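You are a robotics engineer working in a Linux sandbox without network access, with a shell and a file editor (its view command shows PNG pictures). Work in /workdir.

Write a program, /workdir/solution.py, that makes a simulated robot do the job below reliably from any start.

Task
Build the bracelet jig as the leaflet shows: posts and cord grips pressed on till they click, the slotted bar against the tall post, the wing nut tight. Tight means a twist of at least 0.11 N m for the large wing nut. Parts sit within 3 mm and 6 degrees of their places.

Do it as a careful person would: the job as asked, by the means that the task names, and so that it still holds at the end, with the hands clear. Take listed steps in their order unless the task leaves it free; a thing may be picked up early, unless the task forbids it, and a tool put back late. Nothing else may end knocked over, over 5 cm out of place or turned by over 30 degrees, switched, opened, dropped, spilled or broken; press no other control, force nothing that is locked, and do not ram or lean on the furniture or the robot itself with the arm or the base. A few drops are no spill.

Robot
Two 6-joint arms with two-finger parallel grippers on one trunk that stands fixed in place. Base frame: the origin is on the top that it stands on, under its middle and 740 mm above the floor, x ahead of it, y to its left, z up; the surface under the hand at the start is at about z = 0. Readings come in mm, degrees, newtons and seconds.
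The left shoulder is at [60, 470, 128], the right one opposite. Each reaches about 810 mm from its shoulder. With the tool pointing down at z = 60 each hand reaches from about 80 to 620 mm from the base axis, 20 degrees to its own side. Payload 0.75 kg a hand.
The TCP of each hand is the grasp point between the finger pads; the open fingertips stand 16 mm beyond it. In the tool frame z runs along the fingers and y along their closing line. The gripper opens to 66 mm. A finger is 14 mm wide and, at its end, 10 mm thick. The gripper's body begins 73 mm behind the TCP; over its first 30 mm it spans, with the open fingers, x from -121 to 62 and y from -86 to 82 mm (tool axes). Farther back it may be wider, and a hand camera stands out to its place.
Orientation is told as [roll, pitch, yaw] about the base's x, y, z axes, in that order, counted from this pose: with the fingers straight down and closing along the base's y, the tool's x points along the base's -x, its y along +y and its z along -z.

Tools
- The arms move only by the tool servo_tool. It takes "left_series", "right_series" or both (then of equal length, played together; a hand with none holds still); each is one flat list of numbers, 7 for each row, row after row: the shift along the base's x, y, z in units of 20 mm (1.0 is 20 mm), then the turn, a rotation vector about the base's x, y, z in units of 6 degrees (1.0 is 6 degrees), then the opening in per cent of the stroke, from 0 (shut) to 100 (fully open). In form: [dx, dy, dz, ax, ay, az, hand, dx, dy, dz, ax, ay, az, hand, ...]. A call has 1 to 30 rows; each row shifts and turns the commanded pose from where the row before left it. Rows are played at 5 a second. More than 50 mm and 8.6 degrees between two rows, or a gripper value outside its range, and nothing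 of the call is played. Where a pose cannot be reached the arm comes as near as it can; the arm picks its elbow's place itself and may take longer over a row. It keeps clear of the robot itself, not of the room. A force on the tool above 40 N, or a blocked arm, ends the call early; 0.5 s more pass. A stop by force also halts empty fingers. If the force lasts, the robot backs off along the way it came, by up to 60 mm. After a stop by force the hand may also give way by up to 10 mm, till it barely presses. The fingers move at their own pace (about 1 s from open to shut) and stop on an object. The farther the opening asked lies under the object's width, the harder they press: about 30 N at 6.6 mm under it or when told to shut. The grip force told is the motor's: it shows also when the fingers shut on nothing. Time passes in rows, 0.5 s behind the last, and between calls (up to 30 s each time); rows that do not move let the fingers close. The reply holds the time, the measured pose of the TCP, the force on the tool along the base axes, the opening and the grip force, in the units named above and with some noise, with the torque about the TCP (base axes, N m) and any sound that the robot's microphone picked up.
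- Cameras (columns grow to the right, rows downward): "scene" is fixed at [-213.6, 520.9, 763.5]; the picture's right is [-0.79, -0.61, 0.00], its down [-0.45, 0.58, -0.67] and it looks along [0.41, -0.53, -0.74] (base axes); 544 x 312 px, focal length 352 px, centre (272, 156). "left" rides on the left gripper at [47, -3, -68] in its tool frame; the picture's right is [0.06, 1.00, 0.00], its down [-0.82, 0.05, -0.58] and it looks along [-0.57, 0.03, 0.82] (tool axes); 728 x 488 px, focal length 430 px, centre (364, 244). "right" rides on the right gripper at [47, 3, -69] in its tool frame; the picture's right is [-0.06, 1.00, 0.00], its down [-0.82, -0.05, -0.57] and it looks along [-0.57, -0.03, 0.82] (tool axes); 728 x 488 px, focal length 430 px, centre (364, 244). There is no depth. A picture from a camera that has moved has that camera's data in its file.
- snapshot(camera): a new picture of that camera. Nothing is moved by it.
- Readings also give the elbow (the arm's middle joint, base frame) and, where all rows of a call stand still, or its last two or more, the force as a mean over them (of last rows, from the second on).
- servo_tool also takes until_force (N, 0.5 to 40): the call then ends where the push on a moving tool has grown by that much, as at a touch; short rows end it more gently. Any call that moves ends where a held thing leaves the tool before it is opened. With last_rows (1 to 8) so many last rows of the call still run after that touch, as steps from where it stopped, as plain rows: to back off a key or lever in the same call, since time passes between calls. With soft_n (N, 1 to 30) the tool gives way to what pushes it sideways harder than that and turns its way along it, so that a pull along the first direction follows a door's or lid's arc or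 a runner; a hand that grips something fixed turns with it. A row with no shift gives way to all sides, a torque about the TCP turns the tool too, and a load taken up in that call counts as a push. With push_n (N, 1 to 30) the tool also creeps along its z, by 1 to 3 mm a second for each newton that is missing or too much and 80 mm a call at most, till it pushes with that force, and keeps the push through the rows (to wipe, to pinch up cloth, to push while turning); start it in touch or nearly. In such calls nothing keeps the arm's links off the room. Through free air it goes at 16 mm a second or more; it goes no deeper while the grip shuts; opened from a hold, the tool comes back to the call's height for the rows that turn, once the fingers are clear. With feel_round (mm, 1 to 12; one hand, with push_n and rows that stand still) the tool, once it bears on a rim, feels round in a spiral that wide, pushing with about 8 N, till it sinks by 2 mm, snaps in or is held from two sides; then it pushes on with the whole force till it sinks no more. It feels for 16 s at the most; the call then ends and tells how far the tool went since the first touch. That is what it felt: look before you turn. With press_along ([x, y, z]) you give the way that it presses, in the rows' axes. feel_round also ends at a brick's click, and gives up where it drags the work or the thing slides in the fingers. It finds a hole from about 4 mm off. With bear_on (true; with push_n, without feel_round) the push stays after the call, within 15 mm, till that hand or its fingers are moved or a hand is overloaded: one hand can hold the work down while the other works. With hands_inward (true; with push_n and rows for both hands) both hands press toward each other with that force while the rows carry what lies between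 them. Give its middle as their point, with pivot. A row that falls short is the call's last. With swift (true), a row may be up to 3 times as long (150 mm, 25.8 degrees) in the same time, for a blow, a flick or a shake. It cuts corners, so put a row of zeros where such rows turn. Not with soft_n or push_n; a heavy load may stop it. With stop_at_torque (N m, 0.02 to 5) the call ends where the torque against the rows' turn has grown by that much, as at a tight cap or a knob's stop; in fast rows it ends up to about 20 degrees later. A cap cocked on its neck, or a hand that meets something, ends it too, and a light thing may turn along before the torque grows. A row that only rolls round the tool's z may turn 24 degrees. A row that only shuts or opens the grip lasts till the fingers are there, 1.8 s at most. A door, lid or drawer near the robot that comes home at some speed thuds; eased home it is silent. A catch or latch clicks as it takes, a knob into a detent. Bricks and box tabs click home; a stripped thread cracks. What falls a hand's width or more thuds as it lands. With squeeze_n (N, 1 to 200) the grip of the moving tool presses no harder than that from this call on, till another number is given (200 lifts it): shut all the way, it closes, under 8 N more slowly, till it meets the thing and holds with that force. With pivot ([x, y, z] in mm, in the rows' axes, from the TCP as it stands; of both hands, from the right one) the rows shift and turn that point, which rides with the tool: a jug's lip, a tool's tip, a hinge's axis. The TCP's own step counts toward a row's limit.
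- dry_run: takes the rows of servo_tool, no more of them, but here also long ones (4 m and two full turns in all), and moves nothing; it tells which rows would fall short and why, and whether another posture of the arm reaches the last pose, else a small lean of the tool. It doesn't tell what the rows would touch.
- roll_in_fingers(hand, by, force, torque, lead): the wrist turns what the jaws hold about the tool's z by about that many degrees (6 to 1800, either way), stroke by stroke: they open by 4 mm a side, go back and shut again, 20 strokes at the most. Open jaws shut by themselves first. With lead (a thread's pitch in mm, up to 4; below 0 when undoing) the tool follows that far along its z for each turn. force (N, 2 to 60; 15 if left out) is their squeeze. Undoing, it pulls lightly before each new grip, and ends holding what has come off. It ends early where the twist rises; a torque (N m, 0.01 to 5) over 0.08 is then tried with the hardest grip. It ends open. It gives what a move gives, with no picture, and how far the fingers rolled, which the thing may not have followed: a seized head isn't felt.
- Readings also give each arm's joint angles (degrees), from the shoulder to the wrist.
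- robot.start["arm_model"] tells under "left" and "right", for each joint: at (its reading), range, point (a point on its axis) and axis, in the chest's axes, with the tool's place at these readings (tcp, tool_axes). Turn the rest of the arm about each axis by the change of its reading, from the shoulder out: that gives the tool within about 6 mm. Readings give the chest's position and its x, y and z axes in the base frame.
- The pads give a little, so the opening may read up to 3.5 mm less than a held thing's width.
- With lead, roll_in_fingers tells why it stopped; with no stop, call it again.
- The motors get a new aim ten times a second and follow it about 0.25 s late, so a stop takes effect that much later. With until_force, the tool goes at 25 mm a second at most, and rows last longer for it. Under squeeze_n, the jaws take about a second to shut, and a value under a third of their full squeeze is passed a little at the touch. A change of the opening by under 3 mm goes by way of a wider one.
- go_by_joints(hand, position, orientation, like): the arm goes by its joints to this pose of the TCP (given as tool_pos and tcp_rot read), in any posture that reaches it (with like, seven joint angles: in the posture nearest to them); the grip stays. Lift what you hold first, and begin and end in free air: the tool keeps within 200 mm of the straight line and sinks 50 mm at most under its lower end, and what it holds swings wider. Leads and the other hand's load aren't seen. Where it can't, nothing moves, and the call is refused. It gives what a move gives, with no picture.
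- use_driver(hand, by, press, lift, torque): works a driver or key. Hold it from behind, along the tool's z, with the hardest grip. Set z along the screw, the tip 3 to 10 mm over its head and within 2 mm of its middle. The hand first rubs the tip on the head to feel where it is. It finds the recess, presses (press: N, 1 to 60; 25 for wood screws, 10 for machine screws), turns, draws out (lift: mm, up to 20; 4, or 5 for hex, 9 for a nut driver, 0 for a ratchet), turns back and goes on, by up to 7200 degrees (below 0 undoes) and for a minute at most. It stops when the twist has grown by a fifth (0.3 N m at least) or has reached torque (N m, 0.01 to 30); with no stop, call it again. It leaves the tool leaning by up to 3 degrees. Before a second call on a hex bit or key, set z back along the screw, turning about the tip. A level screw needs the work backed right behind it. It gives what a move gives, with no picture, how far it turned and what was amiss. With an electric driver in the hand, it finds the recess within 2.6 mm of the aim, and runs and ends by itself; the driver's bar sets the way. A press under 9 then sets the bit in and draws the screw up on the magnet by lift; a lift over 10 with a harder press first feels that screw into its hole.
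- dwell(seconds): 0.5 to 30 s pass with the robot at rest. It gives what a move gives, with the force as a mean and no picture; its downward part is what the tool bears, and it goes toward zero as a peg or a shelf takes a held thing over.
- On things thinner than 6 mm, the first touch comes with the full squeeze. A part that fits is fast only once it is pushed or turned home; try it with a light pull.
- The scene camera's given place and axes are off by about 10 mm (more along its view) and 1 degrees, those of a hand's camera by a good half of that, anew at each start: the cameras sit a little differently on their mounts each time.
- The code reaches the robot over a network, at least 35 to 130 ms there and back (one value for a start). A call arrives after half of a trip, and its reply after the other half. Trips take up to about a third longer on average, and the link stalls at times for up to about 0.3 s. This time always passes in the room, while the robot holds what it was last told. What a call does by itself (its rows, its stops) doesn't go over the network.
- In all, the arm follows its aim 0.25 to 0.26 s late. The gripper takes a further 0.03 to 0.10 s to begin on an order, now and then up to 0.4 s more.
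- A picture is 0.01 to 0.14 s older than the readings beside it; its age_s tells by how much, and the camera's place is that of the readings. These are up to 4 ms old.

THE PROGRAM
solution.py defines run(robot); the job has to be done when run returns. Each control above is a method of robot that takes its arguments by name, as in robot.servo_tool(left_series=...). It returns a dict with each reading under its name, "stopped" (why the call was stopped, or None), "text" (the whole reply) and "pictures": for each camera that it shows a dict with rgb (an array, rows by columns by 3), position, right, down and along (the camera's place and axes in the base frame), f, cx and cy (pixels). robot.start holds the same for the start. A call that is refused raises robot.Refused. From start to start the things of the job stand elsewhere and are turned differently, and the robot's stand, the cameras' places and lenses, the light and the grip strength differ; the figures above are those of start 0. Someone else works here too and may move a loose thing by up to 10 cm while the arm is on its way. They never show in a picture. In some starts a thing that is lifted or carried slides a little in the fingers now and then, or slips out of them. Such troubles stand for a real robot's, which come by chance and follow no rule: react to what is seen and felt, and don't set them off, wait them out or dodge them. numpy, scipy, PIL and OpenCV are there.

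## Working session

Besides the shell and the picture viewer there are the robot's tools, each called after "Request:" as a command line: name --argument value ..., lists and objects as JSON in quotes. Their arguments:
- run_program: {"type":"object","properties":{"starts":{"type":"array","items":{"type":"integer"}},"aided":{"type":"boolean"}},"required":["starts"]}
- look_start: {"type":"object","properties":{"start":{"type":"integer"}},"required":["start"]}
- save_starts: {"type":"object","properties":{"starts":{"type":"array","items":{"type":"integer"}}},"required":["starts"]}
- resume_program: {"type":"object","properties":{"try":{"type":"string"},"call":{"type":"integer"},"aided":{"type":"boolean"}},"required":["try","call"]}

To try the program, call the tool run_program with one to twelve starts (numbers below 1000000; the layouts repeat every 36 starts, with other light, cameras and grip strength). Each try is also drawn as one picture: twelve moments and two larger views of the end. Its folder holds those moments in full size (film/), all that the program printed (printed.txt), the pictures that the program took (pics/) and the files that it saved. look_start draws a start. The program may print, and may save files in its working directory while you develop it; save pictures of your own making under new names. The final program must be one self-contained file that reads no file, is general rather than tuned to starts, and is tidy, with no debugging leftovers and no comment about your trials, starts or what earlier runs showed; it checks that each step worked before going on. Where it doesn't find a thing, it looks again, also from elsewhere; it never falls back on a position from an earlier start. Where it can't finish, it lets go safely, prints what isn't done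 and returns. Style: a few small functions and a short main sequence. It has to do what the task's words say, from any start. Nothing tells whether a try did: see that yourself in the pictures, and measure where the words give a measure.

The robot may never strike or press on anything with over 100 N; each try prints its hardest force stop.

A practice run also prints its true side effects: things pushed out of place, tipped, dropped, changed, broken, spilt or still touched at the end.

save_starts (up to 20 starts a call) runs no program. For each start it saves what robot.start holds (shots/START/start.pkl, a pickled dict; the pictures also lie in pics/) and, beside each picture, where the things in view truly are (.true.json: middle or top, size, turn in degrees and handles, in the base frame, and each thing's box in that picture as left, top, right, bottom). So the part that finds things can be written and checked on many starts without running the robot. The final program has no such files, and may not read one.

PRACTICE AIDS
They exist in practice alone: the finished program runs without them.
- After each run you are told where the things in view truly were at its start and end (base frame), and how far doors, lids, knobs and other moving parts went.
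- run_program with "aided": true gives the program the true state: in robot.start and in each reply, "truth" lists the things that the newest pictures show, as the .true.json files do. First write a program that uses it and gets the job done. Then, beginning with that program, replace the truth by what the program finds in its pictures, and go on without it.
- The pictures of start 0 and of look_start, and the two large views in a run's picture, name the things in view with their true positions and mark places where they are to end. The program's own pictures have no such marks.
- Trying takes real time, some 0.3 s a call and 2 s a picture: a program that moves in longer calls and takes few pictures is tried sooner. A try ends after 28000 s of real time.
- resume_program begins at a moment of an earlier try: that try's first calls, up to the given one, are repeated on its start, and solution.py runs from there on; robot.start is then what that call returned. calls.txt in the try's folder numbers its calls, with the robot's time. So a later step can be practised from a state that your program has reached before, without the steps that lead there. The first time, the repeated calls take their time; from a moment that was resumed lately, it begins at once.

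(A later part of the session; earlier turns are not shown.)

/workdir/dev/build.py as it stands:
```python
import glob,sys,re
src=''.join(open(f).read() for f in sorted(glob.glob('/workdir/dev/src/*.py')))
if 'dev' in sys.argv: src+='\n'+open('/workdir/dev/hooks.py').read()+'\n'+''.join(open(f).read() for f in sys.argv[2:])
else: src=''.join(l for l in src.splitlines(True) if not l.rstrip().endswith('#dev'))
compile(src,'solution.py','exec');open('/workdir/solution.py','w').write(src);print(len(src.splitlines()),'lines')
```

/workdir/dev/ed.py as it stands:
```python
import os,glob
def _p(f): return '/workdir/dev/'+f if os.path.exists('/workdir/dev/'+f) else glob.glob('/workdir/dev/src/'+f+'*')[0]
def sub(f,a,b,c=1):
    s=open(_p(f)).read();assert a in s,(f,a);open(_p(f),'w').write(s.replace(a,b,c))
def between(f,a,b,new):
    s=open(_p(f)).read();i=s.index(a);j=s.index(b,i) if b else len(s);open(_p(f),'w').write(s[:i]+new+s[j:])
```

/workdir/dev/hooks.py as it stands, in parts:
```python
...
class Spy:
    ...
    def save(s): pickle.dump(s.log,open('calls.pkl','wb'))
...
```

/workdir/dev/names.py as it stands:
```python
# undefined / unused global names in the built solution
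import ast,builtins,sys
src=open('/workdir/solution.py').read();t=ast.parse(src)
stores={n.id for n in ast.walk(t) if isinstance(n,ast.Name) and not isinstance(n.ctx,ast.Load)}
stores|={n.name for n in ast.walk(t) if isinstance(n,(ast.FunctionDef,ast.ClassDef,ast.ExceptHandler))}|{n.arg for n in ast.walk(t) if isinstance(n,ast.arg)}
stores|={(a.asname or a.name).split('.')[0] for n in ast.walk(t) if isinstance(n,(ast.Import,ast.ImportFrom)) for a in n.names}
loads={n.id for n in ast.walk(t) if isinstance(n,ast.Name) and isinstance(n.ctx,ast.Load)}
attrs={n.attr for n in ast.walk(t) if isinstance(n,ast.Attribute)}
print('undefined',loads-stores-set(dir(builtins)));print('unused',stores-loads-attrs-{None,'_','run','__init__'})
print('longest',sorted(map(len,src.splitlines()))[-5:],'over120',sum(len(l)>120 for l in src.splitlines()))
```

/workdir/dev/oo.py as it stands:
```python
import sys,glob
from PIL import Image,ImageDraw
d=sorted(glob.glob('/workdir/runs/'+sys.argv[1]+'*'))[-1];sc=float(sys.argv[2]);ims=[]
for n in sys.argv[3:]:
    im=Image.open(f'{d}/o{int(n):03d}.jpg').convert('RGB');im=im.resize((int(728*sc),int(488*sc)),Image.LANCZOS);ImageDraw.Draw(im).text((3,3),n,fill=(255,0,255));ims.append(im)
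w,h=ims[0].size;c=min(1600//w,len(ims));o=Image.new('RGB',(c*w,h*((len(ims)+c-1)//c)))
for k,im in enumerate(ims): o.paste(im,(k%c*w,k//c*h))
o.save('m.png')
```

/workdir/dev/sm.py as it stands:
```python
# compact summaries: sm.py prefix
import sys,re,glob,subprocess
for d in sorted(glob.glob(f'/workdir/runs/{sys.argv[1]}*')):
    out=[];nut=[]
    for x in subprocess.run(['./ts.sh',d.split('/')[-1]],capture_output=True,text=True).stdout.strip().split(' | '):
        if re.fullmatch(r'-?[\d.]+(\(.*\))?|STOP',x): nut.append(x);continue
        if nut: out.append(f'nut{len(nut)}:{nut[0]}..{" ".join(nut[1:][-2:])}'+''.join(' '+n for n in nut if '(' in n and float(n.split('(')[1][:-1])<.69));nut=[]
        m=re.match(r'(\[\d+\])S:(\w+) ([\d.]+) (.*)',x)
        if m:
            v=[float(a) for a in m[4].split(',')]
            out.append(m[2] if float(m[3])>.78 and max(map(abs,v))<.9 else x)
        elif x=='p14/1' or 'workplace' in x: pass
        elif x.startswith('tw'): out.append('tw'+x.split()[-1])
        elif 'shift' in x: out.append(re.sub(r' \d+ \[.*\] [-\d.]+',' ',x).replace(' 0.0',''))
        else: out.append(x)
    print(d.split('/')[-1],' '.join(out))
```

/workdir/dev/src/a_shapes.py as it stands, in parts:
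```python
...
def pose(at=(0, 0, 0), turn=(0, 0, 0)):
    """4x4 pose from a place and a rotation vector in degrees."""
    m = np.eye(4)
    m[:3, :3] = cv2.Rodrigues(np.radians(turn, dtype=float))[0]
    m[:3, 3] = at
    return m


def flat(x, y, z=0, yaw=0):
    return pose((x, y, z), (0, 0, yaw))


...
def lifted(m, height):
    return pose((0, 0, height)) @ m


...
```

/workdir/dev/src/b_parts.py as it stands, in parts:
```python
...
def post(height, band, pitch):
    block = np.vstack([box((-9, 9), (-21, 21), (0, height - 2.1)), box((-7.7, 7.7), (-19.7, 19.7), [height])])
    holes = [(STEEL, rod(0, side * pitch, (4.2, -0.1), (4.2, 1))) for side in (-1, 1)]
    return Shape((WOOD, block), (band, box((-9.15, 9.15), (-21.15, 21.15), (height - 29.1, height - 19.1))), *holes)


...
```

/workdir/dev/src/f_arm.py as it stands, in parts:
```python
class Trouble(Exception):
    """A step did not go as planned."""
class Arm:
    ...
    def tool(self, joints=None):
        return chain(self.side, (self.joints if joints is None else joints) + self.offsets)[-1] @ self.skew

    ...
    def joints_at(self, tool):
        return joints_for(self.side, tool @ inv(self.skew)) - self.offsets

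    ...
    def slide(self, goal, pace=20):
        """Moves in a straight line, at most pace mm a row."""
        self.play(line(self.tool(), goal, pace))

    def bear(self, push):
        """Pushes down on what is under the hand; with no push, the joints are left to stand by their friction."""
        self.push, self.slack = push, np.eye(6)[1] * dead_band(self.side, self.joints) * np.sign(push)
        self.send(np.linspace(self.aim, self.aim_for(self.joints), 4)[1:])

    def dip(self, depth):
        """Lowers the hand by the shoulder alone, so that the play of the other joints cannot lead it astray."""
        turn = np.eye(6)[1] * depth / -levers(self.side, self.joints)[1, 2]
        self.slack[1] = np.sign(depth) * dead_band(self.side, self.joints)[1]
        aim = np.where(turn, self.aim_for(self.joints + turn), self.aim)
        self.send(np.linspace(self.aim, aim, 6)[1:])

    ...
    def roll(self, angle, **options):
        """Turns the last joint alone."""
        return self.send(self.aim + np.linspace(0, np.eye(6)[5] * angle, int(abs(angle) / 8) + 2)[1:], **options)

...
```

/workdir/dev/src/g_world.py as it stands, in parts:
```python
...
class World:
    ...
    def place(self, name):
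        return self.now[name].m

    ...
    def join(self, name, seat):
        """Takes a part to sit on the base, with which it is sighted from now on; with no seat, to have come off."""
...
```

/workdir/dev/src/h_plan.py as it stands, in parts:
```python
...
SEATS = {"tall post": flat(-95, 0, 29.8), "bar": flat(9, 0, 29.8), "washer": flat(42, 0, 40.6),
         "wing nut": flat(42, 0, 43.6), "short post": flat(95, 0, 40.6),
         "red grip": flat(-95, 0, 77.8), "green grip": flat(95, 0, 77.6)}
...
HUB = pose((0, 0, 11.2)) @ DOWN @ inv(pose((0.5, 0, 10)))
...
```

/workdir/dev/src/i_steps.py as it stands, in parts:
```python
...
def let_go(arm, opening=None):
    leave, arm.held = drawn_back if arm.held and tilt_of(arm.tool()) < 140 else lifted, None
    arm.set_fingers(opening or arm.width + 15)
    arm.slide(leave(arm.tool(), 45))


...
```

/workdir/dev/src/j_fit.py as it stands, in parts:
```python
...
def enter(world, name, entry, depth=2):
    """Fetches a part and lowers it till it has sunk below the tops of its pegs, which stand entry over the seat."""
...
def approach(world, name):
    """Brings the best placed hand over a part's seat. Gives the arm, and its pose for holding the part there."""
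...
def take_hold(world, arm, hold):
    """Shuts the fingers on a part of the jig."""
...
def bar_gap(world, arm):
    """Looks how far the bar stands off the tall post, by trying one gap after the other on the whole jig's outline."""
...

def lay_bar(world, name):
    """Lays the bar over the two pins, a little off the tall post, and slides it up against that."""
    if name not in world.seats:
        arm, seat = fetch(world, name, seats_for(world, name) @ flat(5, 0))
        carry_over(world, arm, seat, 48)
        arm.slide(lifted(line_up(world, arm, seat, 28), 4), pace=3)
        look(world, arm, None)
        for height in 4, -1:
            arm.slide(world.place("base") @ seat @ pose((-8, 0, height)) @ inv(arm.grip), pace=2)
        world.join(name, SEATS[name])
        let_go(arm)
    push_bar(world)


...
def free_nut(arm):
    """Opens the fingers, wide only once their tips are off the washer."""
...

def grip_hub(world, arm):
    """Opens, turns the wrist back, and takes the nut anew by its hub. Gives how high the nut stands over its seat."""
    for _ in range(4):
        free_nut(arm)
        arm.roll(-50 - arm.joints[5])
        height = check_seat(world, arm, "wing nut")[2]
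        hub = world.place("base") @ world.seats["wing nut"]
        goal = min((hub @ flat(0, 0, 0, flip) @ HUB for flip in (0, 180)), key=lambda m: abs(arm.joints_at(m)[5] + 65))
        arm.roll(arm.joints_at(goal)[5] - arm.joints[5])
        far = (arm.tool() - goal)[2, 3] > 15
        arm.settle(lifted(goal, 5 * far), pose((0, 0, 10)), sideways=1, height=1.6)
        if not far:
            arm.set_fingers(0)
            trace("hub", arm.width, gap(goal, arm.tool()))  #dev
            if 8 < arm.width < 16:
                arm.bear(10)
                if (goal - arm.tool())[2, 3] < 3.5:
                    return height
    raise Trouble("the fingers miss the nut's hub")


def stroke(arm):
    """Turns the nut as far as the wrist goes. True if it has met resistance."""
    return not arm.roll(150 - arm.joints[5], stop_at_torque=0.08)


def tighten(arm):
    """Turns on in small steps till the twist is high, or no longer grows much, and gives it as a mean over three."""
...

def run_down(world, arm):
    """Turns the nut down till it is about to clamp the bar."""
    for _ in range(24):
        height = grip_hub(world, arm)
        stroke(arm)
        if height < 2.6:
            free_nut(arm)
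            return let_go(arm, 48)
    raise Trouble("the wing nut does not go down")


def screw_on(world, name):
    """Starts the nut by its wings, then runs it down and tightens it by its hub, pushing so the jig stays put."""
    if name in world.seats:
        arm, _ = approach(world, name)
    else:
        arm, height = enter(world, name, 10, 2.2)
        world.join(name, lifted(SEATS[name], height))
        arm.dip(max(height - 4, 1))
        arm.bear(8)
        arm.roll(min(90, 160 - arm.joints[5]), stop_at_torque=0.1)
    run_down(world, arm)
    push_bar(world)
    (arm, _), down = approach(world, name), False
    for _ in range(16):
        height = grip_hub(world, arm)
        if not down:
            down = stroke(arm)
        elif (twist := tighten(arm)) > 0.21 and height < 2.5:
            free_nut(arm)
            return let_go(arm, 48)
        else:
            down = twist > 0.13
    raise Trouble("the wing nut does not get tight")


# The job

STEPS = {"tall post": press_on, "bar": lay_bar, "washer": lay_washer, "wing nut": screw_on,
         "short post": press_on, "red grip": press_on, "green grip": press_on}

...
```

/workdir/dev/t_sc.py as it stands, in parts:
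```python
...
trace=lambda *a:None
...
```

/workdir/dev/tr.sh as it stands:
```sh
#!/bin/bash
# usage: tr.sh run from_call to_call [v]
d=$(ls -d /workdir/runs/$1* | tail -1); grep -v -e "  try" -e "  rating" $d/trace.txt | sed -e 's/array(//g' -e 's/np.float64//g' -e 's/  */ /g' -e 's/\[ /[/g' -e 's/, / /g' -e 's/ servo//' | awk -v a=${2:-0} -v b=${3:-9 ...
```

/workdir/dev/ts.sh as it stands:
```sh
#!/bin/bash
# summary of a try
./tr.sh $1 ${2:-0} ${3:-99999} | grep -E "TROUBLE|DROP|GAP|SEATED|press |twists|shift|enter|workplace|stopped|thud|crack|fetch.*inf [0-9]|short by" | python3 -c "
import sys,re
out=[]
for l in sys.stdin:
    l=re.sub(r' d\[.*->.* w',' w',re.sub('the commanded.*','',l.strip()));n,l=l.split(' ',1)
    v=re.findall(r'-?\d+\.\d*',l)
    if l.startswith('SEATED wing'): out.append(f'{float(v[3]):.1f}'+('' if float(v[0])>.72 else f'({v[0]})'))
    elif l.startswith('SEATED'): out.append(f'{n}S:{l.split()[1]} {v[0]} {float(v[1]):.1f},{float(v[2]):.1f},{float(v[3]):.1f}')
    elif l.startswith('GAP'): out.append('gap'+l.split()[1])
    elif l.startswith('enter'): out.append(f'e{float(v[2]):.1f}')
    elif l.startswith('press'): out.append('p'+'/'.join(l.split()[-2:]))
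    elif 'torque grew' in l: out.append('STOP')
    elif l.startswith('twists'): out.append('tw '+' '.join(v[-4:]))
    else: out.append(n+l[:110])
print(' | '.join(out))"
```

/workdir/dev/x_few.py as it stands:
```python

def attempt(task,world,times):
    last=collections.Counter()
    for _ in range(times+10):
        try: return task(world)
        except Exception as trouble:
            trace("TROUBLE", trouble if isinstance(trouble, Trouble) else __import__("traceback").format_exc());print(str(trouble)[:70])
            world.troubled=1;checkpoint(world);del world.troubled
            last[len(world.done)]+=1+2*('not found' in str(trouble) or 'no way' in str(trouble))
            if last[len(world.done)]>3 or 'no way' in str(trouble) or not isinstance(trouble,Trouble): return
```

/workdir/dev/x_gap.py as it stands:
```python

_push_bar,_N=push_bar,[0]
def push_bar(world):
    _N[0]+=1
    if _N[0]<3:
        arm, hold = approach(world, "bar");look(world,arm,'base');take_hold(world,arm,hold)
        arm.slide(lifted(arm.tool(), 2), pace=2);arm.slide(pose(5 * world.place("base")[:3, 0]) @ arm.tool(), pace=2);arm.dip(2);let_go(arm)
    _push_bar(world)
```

```bash
cd /workdir/dev; W=150 ./tr.sh 085_start1024 95 110;  W=150 ./tr.sh 085_start367 100 150 | grep -v "try\|rating" ; python3 oo.py 085_start1024 1 107; cp m.png m1.png; python3 oo.py 085_start367 1 116; python3 - <<'EOF'
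from PIL import Image
a,b=Image.open('m1.png'),Image.open('m.png');o=Image.new('RGB',(1456,488));o.paste(a,(0,0));o.paste(b,(728,0));o.save('m.png')
EOF
```

```text
[103] held bar [0.91 0.9 0.9 ] [-0.01 0. -0.24 -0.28 -0.33 -0.05]
[103] look base ([0.71 0.11]) [-3.82 -5.99 -0.28 -0.13 0.05 -2.42]))
[103] miss [1.42 2.24 1.19 -0.91 -0.71 1.3 ]
[107] held bar [0.89 0.89 0.89] [0.01 -0.03 -0. -0.15 0.01 -0. ]
[107] look base ([0.38 0.09]) [0.46 -2.6  0.19 0.02 -0.06 2.31]))
[107] TROUBLE the base is not where it was
[107] CHECKPOINT [-1.1 0.3 -0.8 3.3 -0.7 -0.2 -0.1 0.2 0. 0.1 -0.4 -0. ] [-1.2 -0.1 -0.3 2.4 -0.2 0.3 -0. -0. -0. -0.2 -0.5 0. ]
[108] travel left [292.25 163.77 47.92] 18.0
[101] held washer [0.85 0.85 0.84] [-0.12 0.02 -0.45 -0.21 0.08 0.1 ]
[101] look base ([0.94 0.43]) [0.42 0.26 0.16 0.54 0.08 0.09]))
[101] miss [0.43 0.1 15.04 -0.71 0.07 0.02]
[107] held washer [0.84 0.84 0.84] [0.14 -0.04 0.25 -0.1 -0.12 0.26]
[107] look base ([0.93 0.42]) [-0.12 0.3  -0.1  0.24 -0.09 -0.03]))
[107] miss [-0.23 0.06 0.36 -0.03 -0.19 0.28]
[108] enter washer [-0.36 0.3 6.9 ]
[111] look base ([0.93 0.69]) [0.02 -0.05 0.09 0.32 -0.06 0.03]))
[111] SEATED washer 0.89 [-0.05 0.18 -0.36 -0.26 -0.48 0.12]
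[111] CHECKPOINT [0.1 0.5 -0.4 0.4 1.2 0.9 -0.2 -0.2 -0.1 0.1 -0.4 0. ] [0.7 0.5 -0.7 -1.7 0.7 -2.4 -0.1 -0.1 0. -0.3 -0.5 -0.1]
[111] fetch wing nut 1.26
[111] option wing nut left 37 33 180.0 180.0
[111] travel left [65.39 267.76 85.5 ] 18.0
[113] look wing nut ([0.79 0.85]) [-0.41 -0.53 0.  0.06 0.09 -1.27]))
[116] look wing nut ([0.12 1. ]) [-3.71 3.1  0.05 -0.01 -0.02 -15.67]))
[116] TROUBLE the wing nut is not where it was
[116] CHECKPOINT [0.1 0.5 -0.4 0.3 1.1 0.9 -0.1 -0.1 -0.1 0.1 -0.4 0. ] [0.7 0.5 -0.7 -1.6 0.7 -2.4 -0.1 -0.1 0. -0.2 -0.5 -0.1]
[121] travel left [200. 65. 240.] 18.0
[123] travel left [200. 340. 240.] 18.0
[125] travel left [115. 300. 240.] 18.0
[127] travel left [145. 205. 240.] 18.0
[130] travel left [145. 35. 240.] 18.0
[132] travel left [260. 470. 240.] 18.0
[135] travel right [200. -65. 240.] 18.0
[137] travel right [200. -340. 240.] 18.0
[139] travel right [115. -300. 240.] 18.0
[141] travel right [145. -205. 240.] 18.0
[144] travel right [145. -35. 240.] 18.0
[146] found wing nut [-25.63 306.57 0. 19.27 0. ] 0.84
[146] CHECKPOINT [0.1 0.4 -0.3 0.3 1.1 0.9 -0.1 -0.1 -0.1 0.2 -0.5 0. ] [0.7 0.5 -0.7 -1.6 0.7 -2.4 -0.1 -0.1 0. -0.3 -0.5 -0.1]
[146] fetch wing nut 1.5
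[146] option wing nut left 36 33 180.0 180.0
[146] travel right [260. -470. 240.] 18.0
[149] travel left [-25.96 307.52 85.5 ] 18.0
```

View /workdir/dev/m.png

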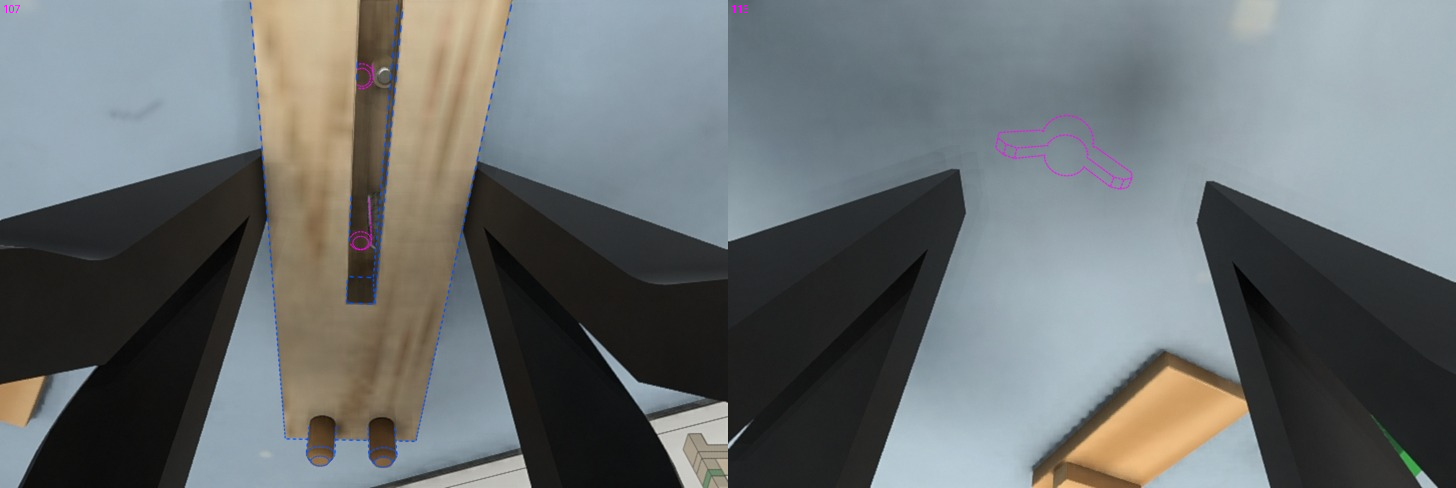

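```bash
cd /workdir/dev; python3 - <<'EOF'
from ed import *
between('j_','def push_bar','def lay_bar','''def push_bar(world, allowed=1):
    """Till a look shows the bar against the tall post, takes hold of it and slides it there. Gives how often."""
    for pushes in range(4):
        if (space := bar_gap(world, approach(world, "short post")[0])) <= max(allowed, min(pushes, 2)):
            return pushes
        if "wing nut" in world.seats:
            slacken(world)
        arm, hold = approach(world, "bar")
        take_hold(world, arm, lifted(hold, 1))
        arm.slide(pose(-(space + 4) * world.place("base")[:3, 0]) @ arm.tool(), pace=2)
        let_go(arm)
    raise Trouble("the bar does not go against the tall post")


''')
sub('j_','''def grip_hub(world, arm):
    """Opens, turns the wrist back, and takes the nut anew by its hub. Gives how high the nut stands over its seat."""
''','''def leave_nut(arm):
    free_nut(arm)
    let_go(arm, 48)


def grip_hub(world, arm, way=1):
    """Opens, turns the wrist back, and takes the nut anew by its hub. Gives how high the nut stands over its seat."""
''')
sub('j_','arm.roll(-50 - arm.joints[5])','arm.roll(-50 * way - arm.joints[5])')
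sub('j_','''        hub = world.place("base") @ world.seats["wing nut"]
        goal = min((hub @ flat(0, 0, 0, flip) @ HUB for flip in (0, 180)), key=lambda m: abs(arm.joints_at(m)[5] + 65))
''','''        goals = [world.place("base") @ world.seats["wing nut"] @ flat(0, 0, 0, flip) @ HUB for flip in (0, 180)]
        goal = min(goals, key=lambda m: abs(arm.joints_at(m)[5] + 65 * way))
''')
between('j_','def run_down','# The job','''def run_down(world, arm):
    """Turns the nut down till it is about to clamp the bar."""
    for _ in range(24):
        height = grip_hub(world, arm)
        stroke(arm)
        if height < 2.6:
            return leave_nut(arm)
    raise Trouble("the wing nut does not go down")


def clamp(world):
    """Turns the nut till it bears on the washer, and then tight."""
    (arm, _), down = approach(world, "wing nut"), False
    for _ in range(16):
        height = grip_hub(world, arm)
        if not down:
            down = stroke(arm)
        elif (twist := tighten(arm)) > 0.21 and height < 2.5:
            return leave_nut(arm)
        else:
            down = twist > 0.13
    raise Trouble("the wing nut does not get tight")


def slacken(world):
    """Turns the nut back, if it is so low that it may clamp the bar."""
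    arm, _ = approach(world, "wing nut")
    for _ in range(2):
        if grip_hub(world, arm, -1) > 1.3:
            break
        arm.bear(16)
        arm.roll(-150 - arm.joints[5])
    leave_nut(arm)


def screw_on(world, name):
    """Starts the nut by its wings, then turns it by its hub till it is tight with the bar still against the post."""
    if name in world.seats:
        arm, _ = approach(world, name)
    else:
        arm, height = enter(world, name, 10, 2.2)
        world.join(name, lifted(SEATS[name], height))
        arm.dip(max(height - 4, 1))
        arm.bear(8)
        arm.roll(min(90, 160 - arm.joints[5]), stop_at_torque=0.1)
    run_down(world, arm)
    push_bar(world)
    for allowed in 1, 2, 2, 2:
        clamp(world)
        if not push_bar(world, allowed):
            return
    raise Trouble("the bar does not stay against the tall post")


''')
EOF
cat x_few.py > x_gap.py; cat >> x_gap.py <<'EOF'

_clamp=clamp
def clamp(world):
    if not world.__dict__.get('did'):
        world.did=1;arm,hold=approach(world,"bar");take_hold(world,arm,lifted(hold,1))
        arm.slide(pose(SHIFT(world)*world.place("base")[:3,0])@arm.tool(),pace=2);let_go(arm);trace('TEST SHIFT')
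    _clamp(world)
SHIFT=lambda w:5+int(abs(w.place('base')[0,3]))%4
class Enough(BaseException): pass
def _stop(world,name): raise Enough
STEPS['red grip']=_stop
_at=attempt
def attempt(task,world,times):
    try: _at(task,world,times)
    except Enough: print('enough')
EOF
python3 build.py dev x_gap.py; python3 names.py
```

```text
1867 lines
undefined set()
unused {'os', '__getattr__', 'time', 'restore', 'json', 'save'}
longest [161, 175, 207, 282, 325] over120 18
```

Request:
run_program --starts '[370,376,379,382,385]'

```text
start 370: the program ran to its end; ended at 1536 s after 645 calls; force stops 0; side effects: none; picture: runs/086_start370/film.png
truly, at the start (base frame, mm): ruled jig base middle [243.0, -13.0, 27.0], turned -1.0 degrees; slotted jig bar middle [204.0, 145.0, 12.0], turned -88.0 degrees; nylon washer middle [225.0, -134.0, 18.0], turned -68.0 degrees; tall jig post middle [117.0, -225.0, 29.0], turned 122.0 degrees; large wing nut middle [308.0, -196.0, 8.0], turned 71.0 degrees; short jig post middle [40.0, 188.0, 23.0], turned 82.0 degrees; cord grip middle [103.0, 266.0, 12.0], turned -48.0 degrees; cord grip middle [207.0, -305.0, 12.0], turned 116.0 degrees; jig leaflet middle [502.0, 138.0, 133.0], turned -96.0 degrees; hardware rest middle [235.0, -159.0, 8.0], turned -68.0 degrees
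truly, at the end (base frame, mm): ruled jig base middle [252.0, -21.0, 27.0], turned -1.0 degrees; slotted jig bar middle [261.0, -21.0, 41.0], turned -1.0 degrees; nylon washer middle [294.0, -21.0, 42.0], turned -177.0 degrees; tall jig post middle [157.0, -19.0, 59.0], turned -1.0 degrees; large wing nut middle [294.0, -22.0, 52.0], turned -34.0 degrees; short jig post middle [347.0, -22.0, 65.0], turned -1.0 degrees; cord grip middle [207.0, -305.0, 12.0], turned 116.0 degrees; sealed paste pot middle [550.0, 550.0, 42.0], turned -90.0 degrees; masking tape roll middle [570.0, 450.0, 12.0], turned -90.0 degrees; hardware rest middle [235.0, -159.0, 8.0], turned -68.0 degrees; jig leaflet middle [502.0, 138.0, 133.0], turned -96.0 degrees
enough
Not done: red grip, green grip

start 376: the program ran to its end; ended at 1341 s after 553 calls; force stops 0; side effects: none; picture: runs/086_start376/film.png
truly, at the start (base frame, mm): ruled jig base middle [47.0, -192.0, 27.0], turned 102.0 degrees; slotted jig bar middle [283.0, 153.0, 12.0], turned 68.0 degrees; nylon washer middle [206.0, -171.0, 18.0], turned -62.0 degrees; tall jig post middle [90.0, 1.0, 29.0], turned -117.0 degrees; large wing nut middle [291.0, -161.0, 8.0], turned 89.0 degrees; short jig post middle [128.0, 199.0, 23.0], turned 54.0 degrees; cord grip middle [108.0, 264.0, 12.0], turned -36.0 degrees; cord grip middle [171.0, -302.0, 12.0], turned 80.0 degrees; sealed paste pot middle [550.0, 550.0, 42.0], turned -90.0 degrees; masking tape roll middle [570.0, 450.0, 12.0], turned -90.0 degrees; hardware rest middle [219.0, -195.0, 8.0], turned -62.0 degrees
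truly, at the end (base frame, mm): ruled jig base middle [183.0, 16.0, 27.0], turned -28.0 degrees; slotted jig bar middle [191.0, 12.0, 41.0], turned -28.0 degrees; nylon washer middle [219.0, -4.0, 42.0], turned 154.0 degrees; tall jig post middle [99.0, 61.0, 59.0], turned -28.0 degrees; large wing nut middle [220.0, -4.0, 52.0], turned -65.0 degrees; short jig post middle [266.0, -29.0, 65.0], turned 152.0 degrees; cord grip middle [108.0, 264.0, 12.0], turned -36.0 degrees; cord grip middle [171.0, -302.0, 12.0], turned 80.0 degrees; sealed paste pot middle [550.0, 550.0, 42.0], turned -90.0 degrees; hardware rest middle [219.0, -195.0, 8.0], turned -62.0 degrees; masking tape roll middle [570.0, 450.0, 12.0], turned -90.0 degrees
enough
Not done: red grip, green grip

start 379: the program ran to its end; ended at 1417 s after 567 calls; force stops 0; side effects: none; picture: runs/086_start379/film.png
truly, at the start (base frame, mm): ruled jig base middle [116.0, -48.0, 27.0], turned 104.0 degrees; slotted jig bar middle [273.0, -30.0, 12.0], turned 24.0 degrees; nylon washer middle [275.0, -215.0, 18.0], turned -94.0 degrees; tall jig post middle [76.0, -266.0, 29.0], turned 155.0 degrees; large wing nut middle [166.0, -206.0, 8.0], turned 9.0 degrees; short jig post middle [8.0, 168.0, 23.0], turned 169.0 degrees; cord grip middle [122.0, 332.0, 12.0], turned 104.0 degrees; cord grip middle [177.0, -264.0, 12.0], turned 74.0 degrees; hardware rest middle [273.0, -242.0, 8.0], turned -94.0 degrees; jig leaflet middle [505.0, -78.0, 133.0], turned -95.0 degrees
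truly, at the end (base frame, mm): ruled jig base middle [154.0, 12.0, 27.0], turned 42.0 degrees; slotted jig bar middle [161.0, 18.0, 41.0], turned 43.0 degrees; nylon washer middle [185.0, 40.0, 42.0], turned -87.0 degrees; tall jig post middle [84.0, -52.0, 59.0], turned 43.0 degrees; large wing nut middle [185.0, 41.0, 52.0], turned 95.0 degrees; short jig post middle [224.0, 77.0, 65.0], turned -137.0 degrees; cord grip middle [122.0, 332.0, 12.0], turned 104.0 degrees; cord grip middle [177.0, -264.0, 12.0], turned 74.0 degrees; hardware rest middle [273.0, -242.0, 8.0], turned -94.0 degrees; sealed paste pot middle [550.0, 450.0, 42.0], turned -90.0 degrees; masking tape roll middle [570.0, 350.0, 12.0], turned -90.0 degrees
the wing nut slipped
enough
Not done: red grip, green grip

start 382: the program ran to its end; ended at 1304 s after 546 calls; force stops 0; side effects: none; picture: runs/086_start382/film.png
truly, at the start (base frame, mm): ruled jig base middle [125.0, -99.0, 27.0], turned -79.0 degrees; slotted jig bar middle [261.0, 30.0, 12.0], turned -55.0 degrees; nylon washer middle [250.0, -197.0, 18.0], turned -83.0 degrees; tall jig post middle [113.0, -280.0, 29.0], turned -81.0 degrees; short jig post middle [172.0, 168.0, 23.0], turned 38.0 degrees; cord grip middle [62.0, 190.0, 12.0], turned 155.0 degrees; cord grip middle [200.0, -389.0, 12.0], turned 71.0 degrees; sealed paste pot middle [550.0, 450.0, 42.0], turned -90.0 degrees; masking tape roll middle [570.0, 350.0, 12.0], turned -90.0 degrees; hardware rest middle [253.0, -223.0, 8.0], turned -83.0 degrees
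truly, at the end (base frame, mm): ruled jig base middle [109.0, -108.0, 27.0], turned -65.0 degrees; slotted jig bar middle [113.0, -116.0, 41.0], turned -65.0 degrees; tall jig post middle [69.0, -22.0, 59.0], turned -65.0 degrees; short jig post middle [149.0, -194.0, 65.0], turned -65.0 degrees; cord grip middle [62.0, 190.0, 12.0], turned 155.0 degrees; cord grip middle [200.0, -389.0, 12.0], turned 71.0 degrees; hardware rest middle [253.0, -223.0, 8.0], turned -83.0 degrees; sealed paste pot middle [550.0, 450.0, 42.0], turned -90.0 degrees; masking tape roll middle [570.0, 350.0, 12.0], turned -90.0 degrees
enough
Not done: red grip, green grip

start 385: the program ran to its end; ended at 1950 s after 838 calls; force stops 0; side effects: none; picture: runs/086_start385/film.png
truly, at the start (base frame, mm): ruled jig base middle [90.0, -50.0, 27.0], turned -90.0 degrees; slotted jig bar middle [272.0, 12.0, 12.0], turned 25.0 degrees; nylon washer middle [263.0, -97.0, 18.0], turned -125.0 degrees; tall jig post middle [14.0, -115.0, 29.0], turned -49.0 degrees; large wing nut middle [231.0, -210.0, 8.0], turned -77.0 degrees; short jig post middle [37.0, 114.0, 23.0], turned -150.0 degrees; cord grip middle [208.0, 269.0, 12.0], turned 140.0 degrees; cord grip middle [56.0, -240.0, 12.0], turned -54.0 degrees; jig leaflet middle [506.0, -61.0, 133.0], turned -90.0 degrees; hardware rest middle [248.0, -119.0, 8.0], turned -125.0 degrees; masking tape roll middle [570.0, 350.0, 12.0], turned -90.0 degrees
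truly, at the end (base frame, mm): ruled jig base middle [90.0, -188.0, 27.0], turned 15.0 degrees; slotted jig bar middle [99.0, -186.0, 41.0], turned 15.0 degrees; nylon washer middle [131.0, -177.0, 42.0], turned -146.0 degrees; tall jig post middle [-1.0, -213.0, 59.0], turned -165.0 degrees; large wing nut middle [131.0, -177.0, 52.0], turned 144.0 degrees; short jig post middle [182.0, -164.0, 65.0], turned -165.0 degrees; cord grip middle [208.0, 269.0, 12.0], turned 140.0 degrees; cord grip middle [57.0, -242.0, 12.0], turned -58.0 degrees; sealed paste pot middle [550.0, 450.0, 42.0], turned -90.0 degrees; masking tape roll middle [570.0, 350.0, 12.0], turned -90.0 degrees; hardware rest middle [248.0, -119.0, 8.0], turned -125.0 degrees
the base is not where it was
enough
Not done: red grip, green grip
```

```bash
cd /workdir/dev; python3 sm.py 086; grep -h "GAP\|TEST" ../runs/086_start*/trace.txt | cut -c1-100; W=150 ./tr.sh 086_start385 0 900 | grep -n "TROUBLE\|shift\|found\|workplace" 
```

```text
086_start370 e4.7 tall gap0 bar e7.0 [109]S:washer 0.85 0.3,0.1,0.9 e5.3 nut16:6.2..2.4 2.5 gap1 [329]S:bar 0.91 1.0,0.1,-0.4 nut10:1.9..1.5 1.2 tw0.28 gap7 [460]S:bar 0.95 6.8,-0.2,0.1 nut4:0.6..0.8 1.4 gap0 bar nut5:0.9..-0.4 -0.3 tw0.28 gap0 bar e8.0 short
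086_start376 [29]shift base  e7.6 tall gap0 bar e6.5 washer e6.0 nut7:5.0..3.1 2.4 gap0 bar nut9:1.7..STOP -0.8 tw0.3 gap3 [384]S:bar 0.96 3.2,0.1,-0.6 nut3:-0.5..-0.5 -0.2 gap0 bar nut5:0.7..STOP 0.2 tw0.31 gap0 bar e3.5 short
086_start379 [28]shift base  e6.5 tall gap0 bar e6.2 washer [143]TROUBLE the wing nut slipped e4.5 nut6:4.8..2.9 2.2 gap0 bar nut10:2.4..1.4 1.4 tw0.3 gap3 [416]S:bar 0.95 3.1,0.2,0.2 nut3:-0.2..0.5 -0.2 gap0 bar nut6:1.5..1.2 1.3 tw0.28 gap0 bar e6.2 short
086_start382 e4.8 tall gap0 bar e8.3 washer e4.6 nut6:5.0..2.9 2.4 gap0 bar nut9:3.1..STOP -0.1 tw0.23 gap5 [337]S:bar 0.94 5.2,0.1,-0.7 nut3:1.2..0.8 0.4 gap3 [389]S:bar 0.93 2.9,-0.2,0.8 nut2:2.0..1.6 gap0 bar nut5:1.0..STOP -0.5 tw0.31 gap0 bar [481]shift short post  e8.4 short
086_start385 [28]shift base  e4.7 tall gap0 bar e9.2 washer e7.6 nut7:5.5..2.7 2.1 gap0 bar nut8:2.0..STOP -0.3 tw0.17 nut1:0.2.. tw0.11 nut5:-0.5..-0.1 -0.3 tw0.18 nut1:0.0.. tw0.19 nut1:-0.2.. tw0.19 nut1:-0.5.. tw0.33 gap7 [565]S:bar 0.94 7.0,-0.1,0.4 nut2:0.7..0.5 [592]TROUBLE the base is not where it was nut4:0.9..-0.1 STOP gap7 [650]S:bar 0.9 7.0,-0.2,0.5 nut3:0.1..0.1 -0.3 gap1 [699]S:bar 0.9 0.9,-0.3,0.9 nut4:0.9..STOP 0.7 tw0.13 nut1:0.6.. tw0.26 gap0 bar [786]shift short post  e7.8 short
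[81] GAP 0 [0.92 0.88 0.86 0.86 0.84 0.83 0.83 0.82 0.81]
[328] GAP 1 [0.86 0.87 0.87 0.86 0.77 0.74 0.73 0.69 0.65]
[337] TEST SHIFT
[459] GAP 7 [0.77 0.77 0.77 0.79 0.86 0.86 0.79 0.76 0.72]
[518] GAP 0 [0.9  0.88 0.84 0.81 0.82 0.79 0.77 0.74 0.73]
[582] GAP 0 [0.87 0.86 0.83 0.8  0.78 0.75 0.75 0.74 0.72]
[109] GAP 0 [0.95 0.91 0.9  0.89 0.87 0.86 0.85 0.84 0.83]
[254] GAP 0 [0.92 0.88 0.86 0.83 0.83 0.81 0.78 0.76 0.75]
[267] TEST SHIFT
[383] GAP 3 [0.75 0.77 0.84 0.88 0.85 0.75 0.71 0.68 0.74]
[442] GAP 0 [0.87 0.85 0.8  0.78 0.77 0.75 0.73 0.71 0.69]
[515] GAP 0 [0.87 0.85 0.82 0.78 0.75 0.73 0.71 0.72 0.7 ]
[102] GAP 0 [0.94 0.92 0.89 0.88 0.86 0.85 0.84 0.83 0.82]
[286] GAP 0 [0.87 0.84 0.78 0.79 0.78 0.77 0.74 0.71 0.69]
[295] TEST SHIFT
[415] GAP 3 [0.73 0.76 0.82 0.84 0.8  0.74 0.74 0.69 0.67]
[463] GAP 0 [0.84 0.82 0.78 0.76 0.74 0.73 0.72 0.71 0.7 ]
[535] GAP 0 [0.84 0.82 0.79 0.76 0.73 0.71 0.69 0.68 0.66]
[85] GAP 0 [0.92 0.89 0.86 0.85 0.83 0.75 0.72 0.67 0.68]
[215] GAP 0 [0.86 0.84 0.8  0.76 0.74 0.73 0.71 0.69 0.66]
[228] TEST SHIFT
[336] GAP 5 [0.72 0.73 0.72 0.74 0.83 0.82 0.72 0.69 0.53]
[388] GAP 3 [0.72 0.76 0.77 0.78 0.69 0.58 0.63 0.6  0.61]
[420] GAP 0 [0.88 0.83 0.77 0.75 0.74 0.73 0.72 0.68 0.66]
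[480] GAP 0 [0.85 0.83 0.79 0.73 0.71 0.7  0.68 0.65 0.64]
[115] GAP 0 [0.91 0.88 0.85 0.82 0.75 0.71 0.68 0.65 0.63]
[260] GAP 0 [0.84 0.8  0.76 0.72 0.71 0.7  0.67 0.64 0.63]
[273] TEST SHIFT
[564] GAP 7 [0.68 0.62 0.66 0.7  0.76 0.77 0.76 0.65 0.51]
[649] GAP 7 [0.74 0.72 0.68 0.72 0.84 0.86 0.76 0.63 0.72]
[698] GAP 1 [0.81 0.83 0.79 0.76 0.71 0.7  0.68 0.65 0.62]
[785] GAP 0 [0.76 0.75 0.72 0.67 0.59 0.53 0.61 0.58 0.33]
15:[28] found bar [270.69 10.91 -0. 24.46 0.01] 0.97
16:[28] found base [88.68 -49.91 0.01 -90.23 0.02] 0.95
17:[28] found rest [246.65 -120.75 -0. 54.88 0.01] 0.96
18:[28] found red grip [207.11 269.2 -0.01 -40.1 0.01] 0.94
19:[28] found green grip [54.15 -240.47 -0.01 125.69 0.01] 0.96
20:[28] found tall post [12.37 -115.78 -0. 131.06 0.02] 0.93
21:[28] found short post [35.79 113.15 -0.01 30.05 0.03] 0.88
22:[28] found washer [262.02 -98.41 15.7 138.2 0. ] 0.86
24:[28] found wing nut [229.17 -211.61 0. 102.48 0. ] 0.83
26:[28] workplace inf 23.24 405
27:[28] shift base 71 [135. -120. 0.] -75.0 0.0
237:[592] TROUBLE the base is not where it was
251:[623] found base [92.27 -180.57 0. 15.3 0. ] 0.89
304:[786] shift short post 36 [135. -30. 0.] 120.0 0.0
```

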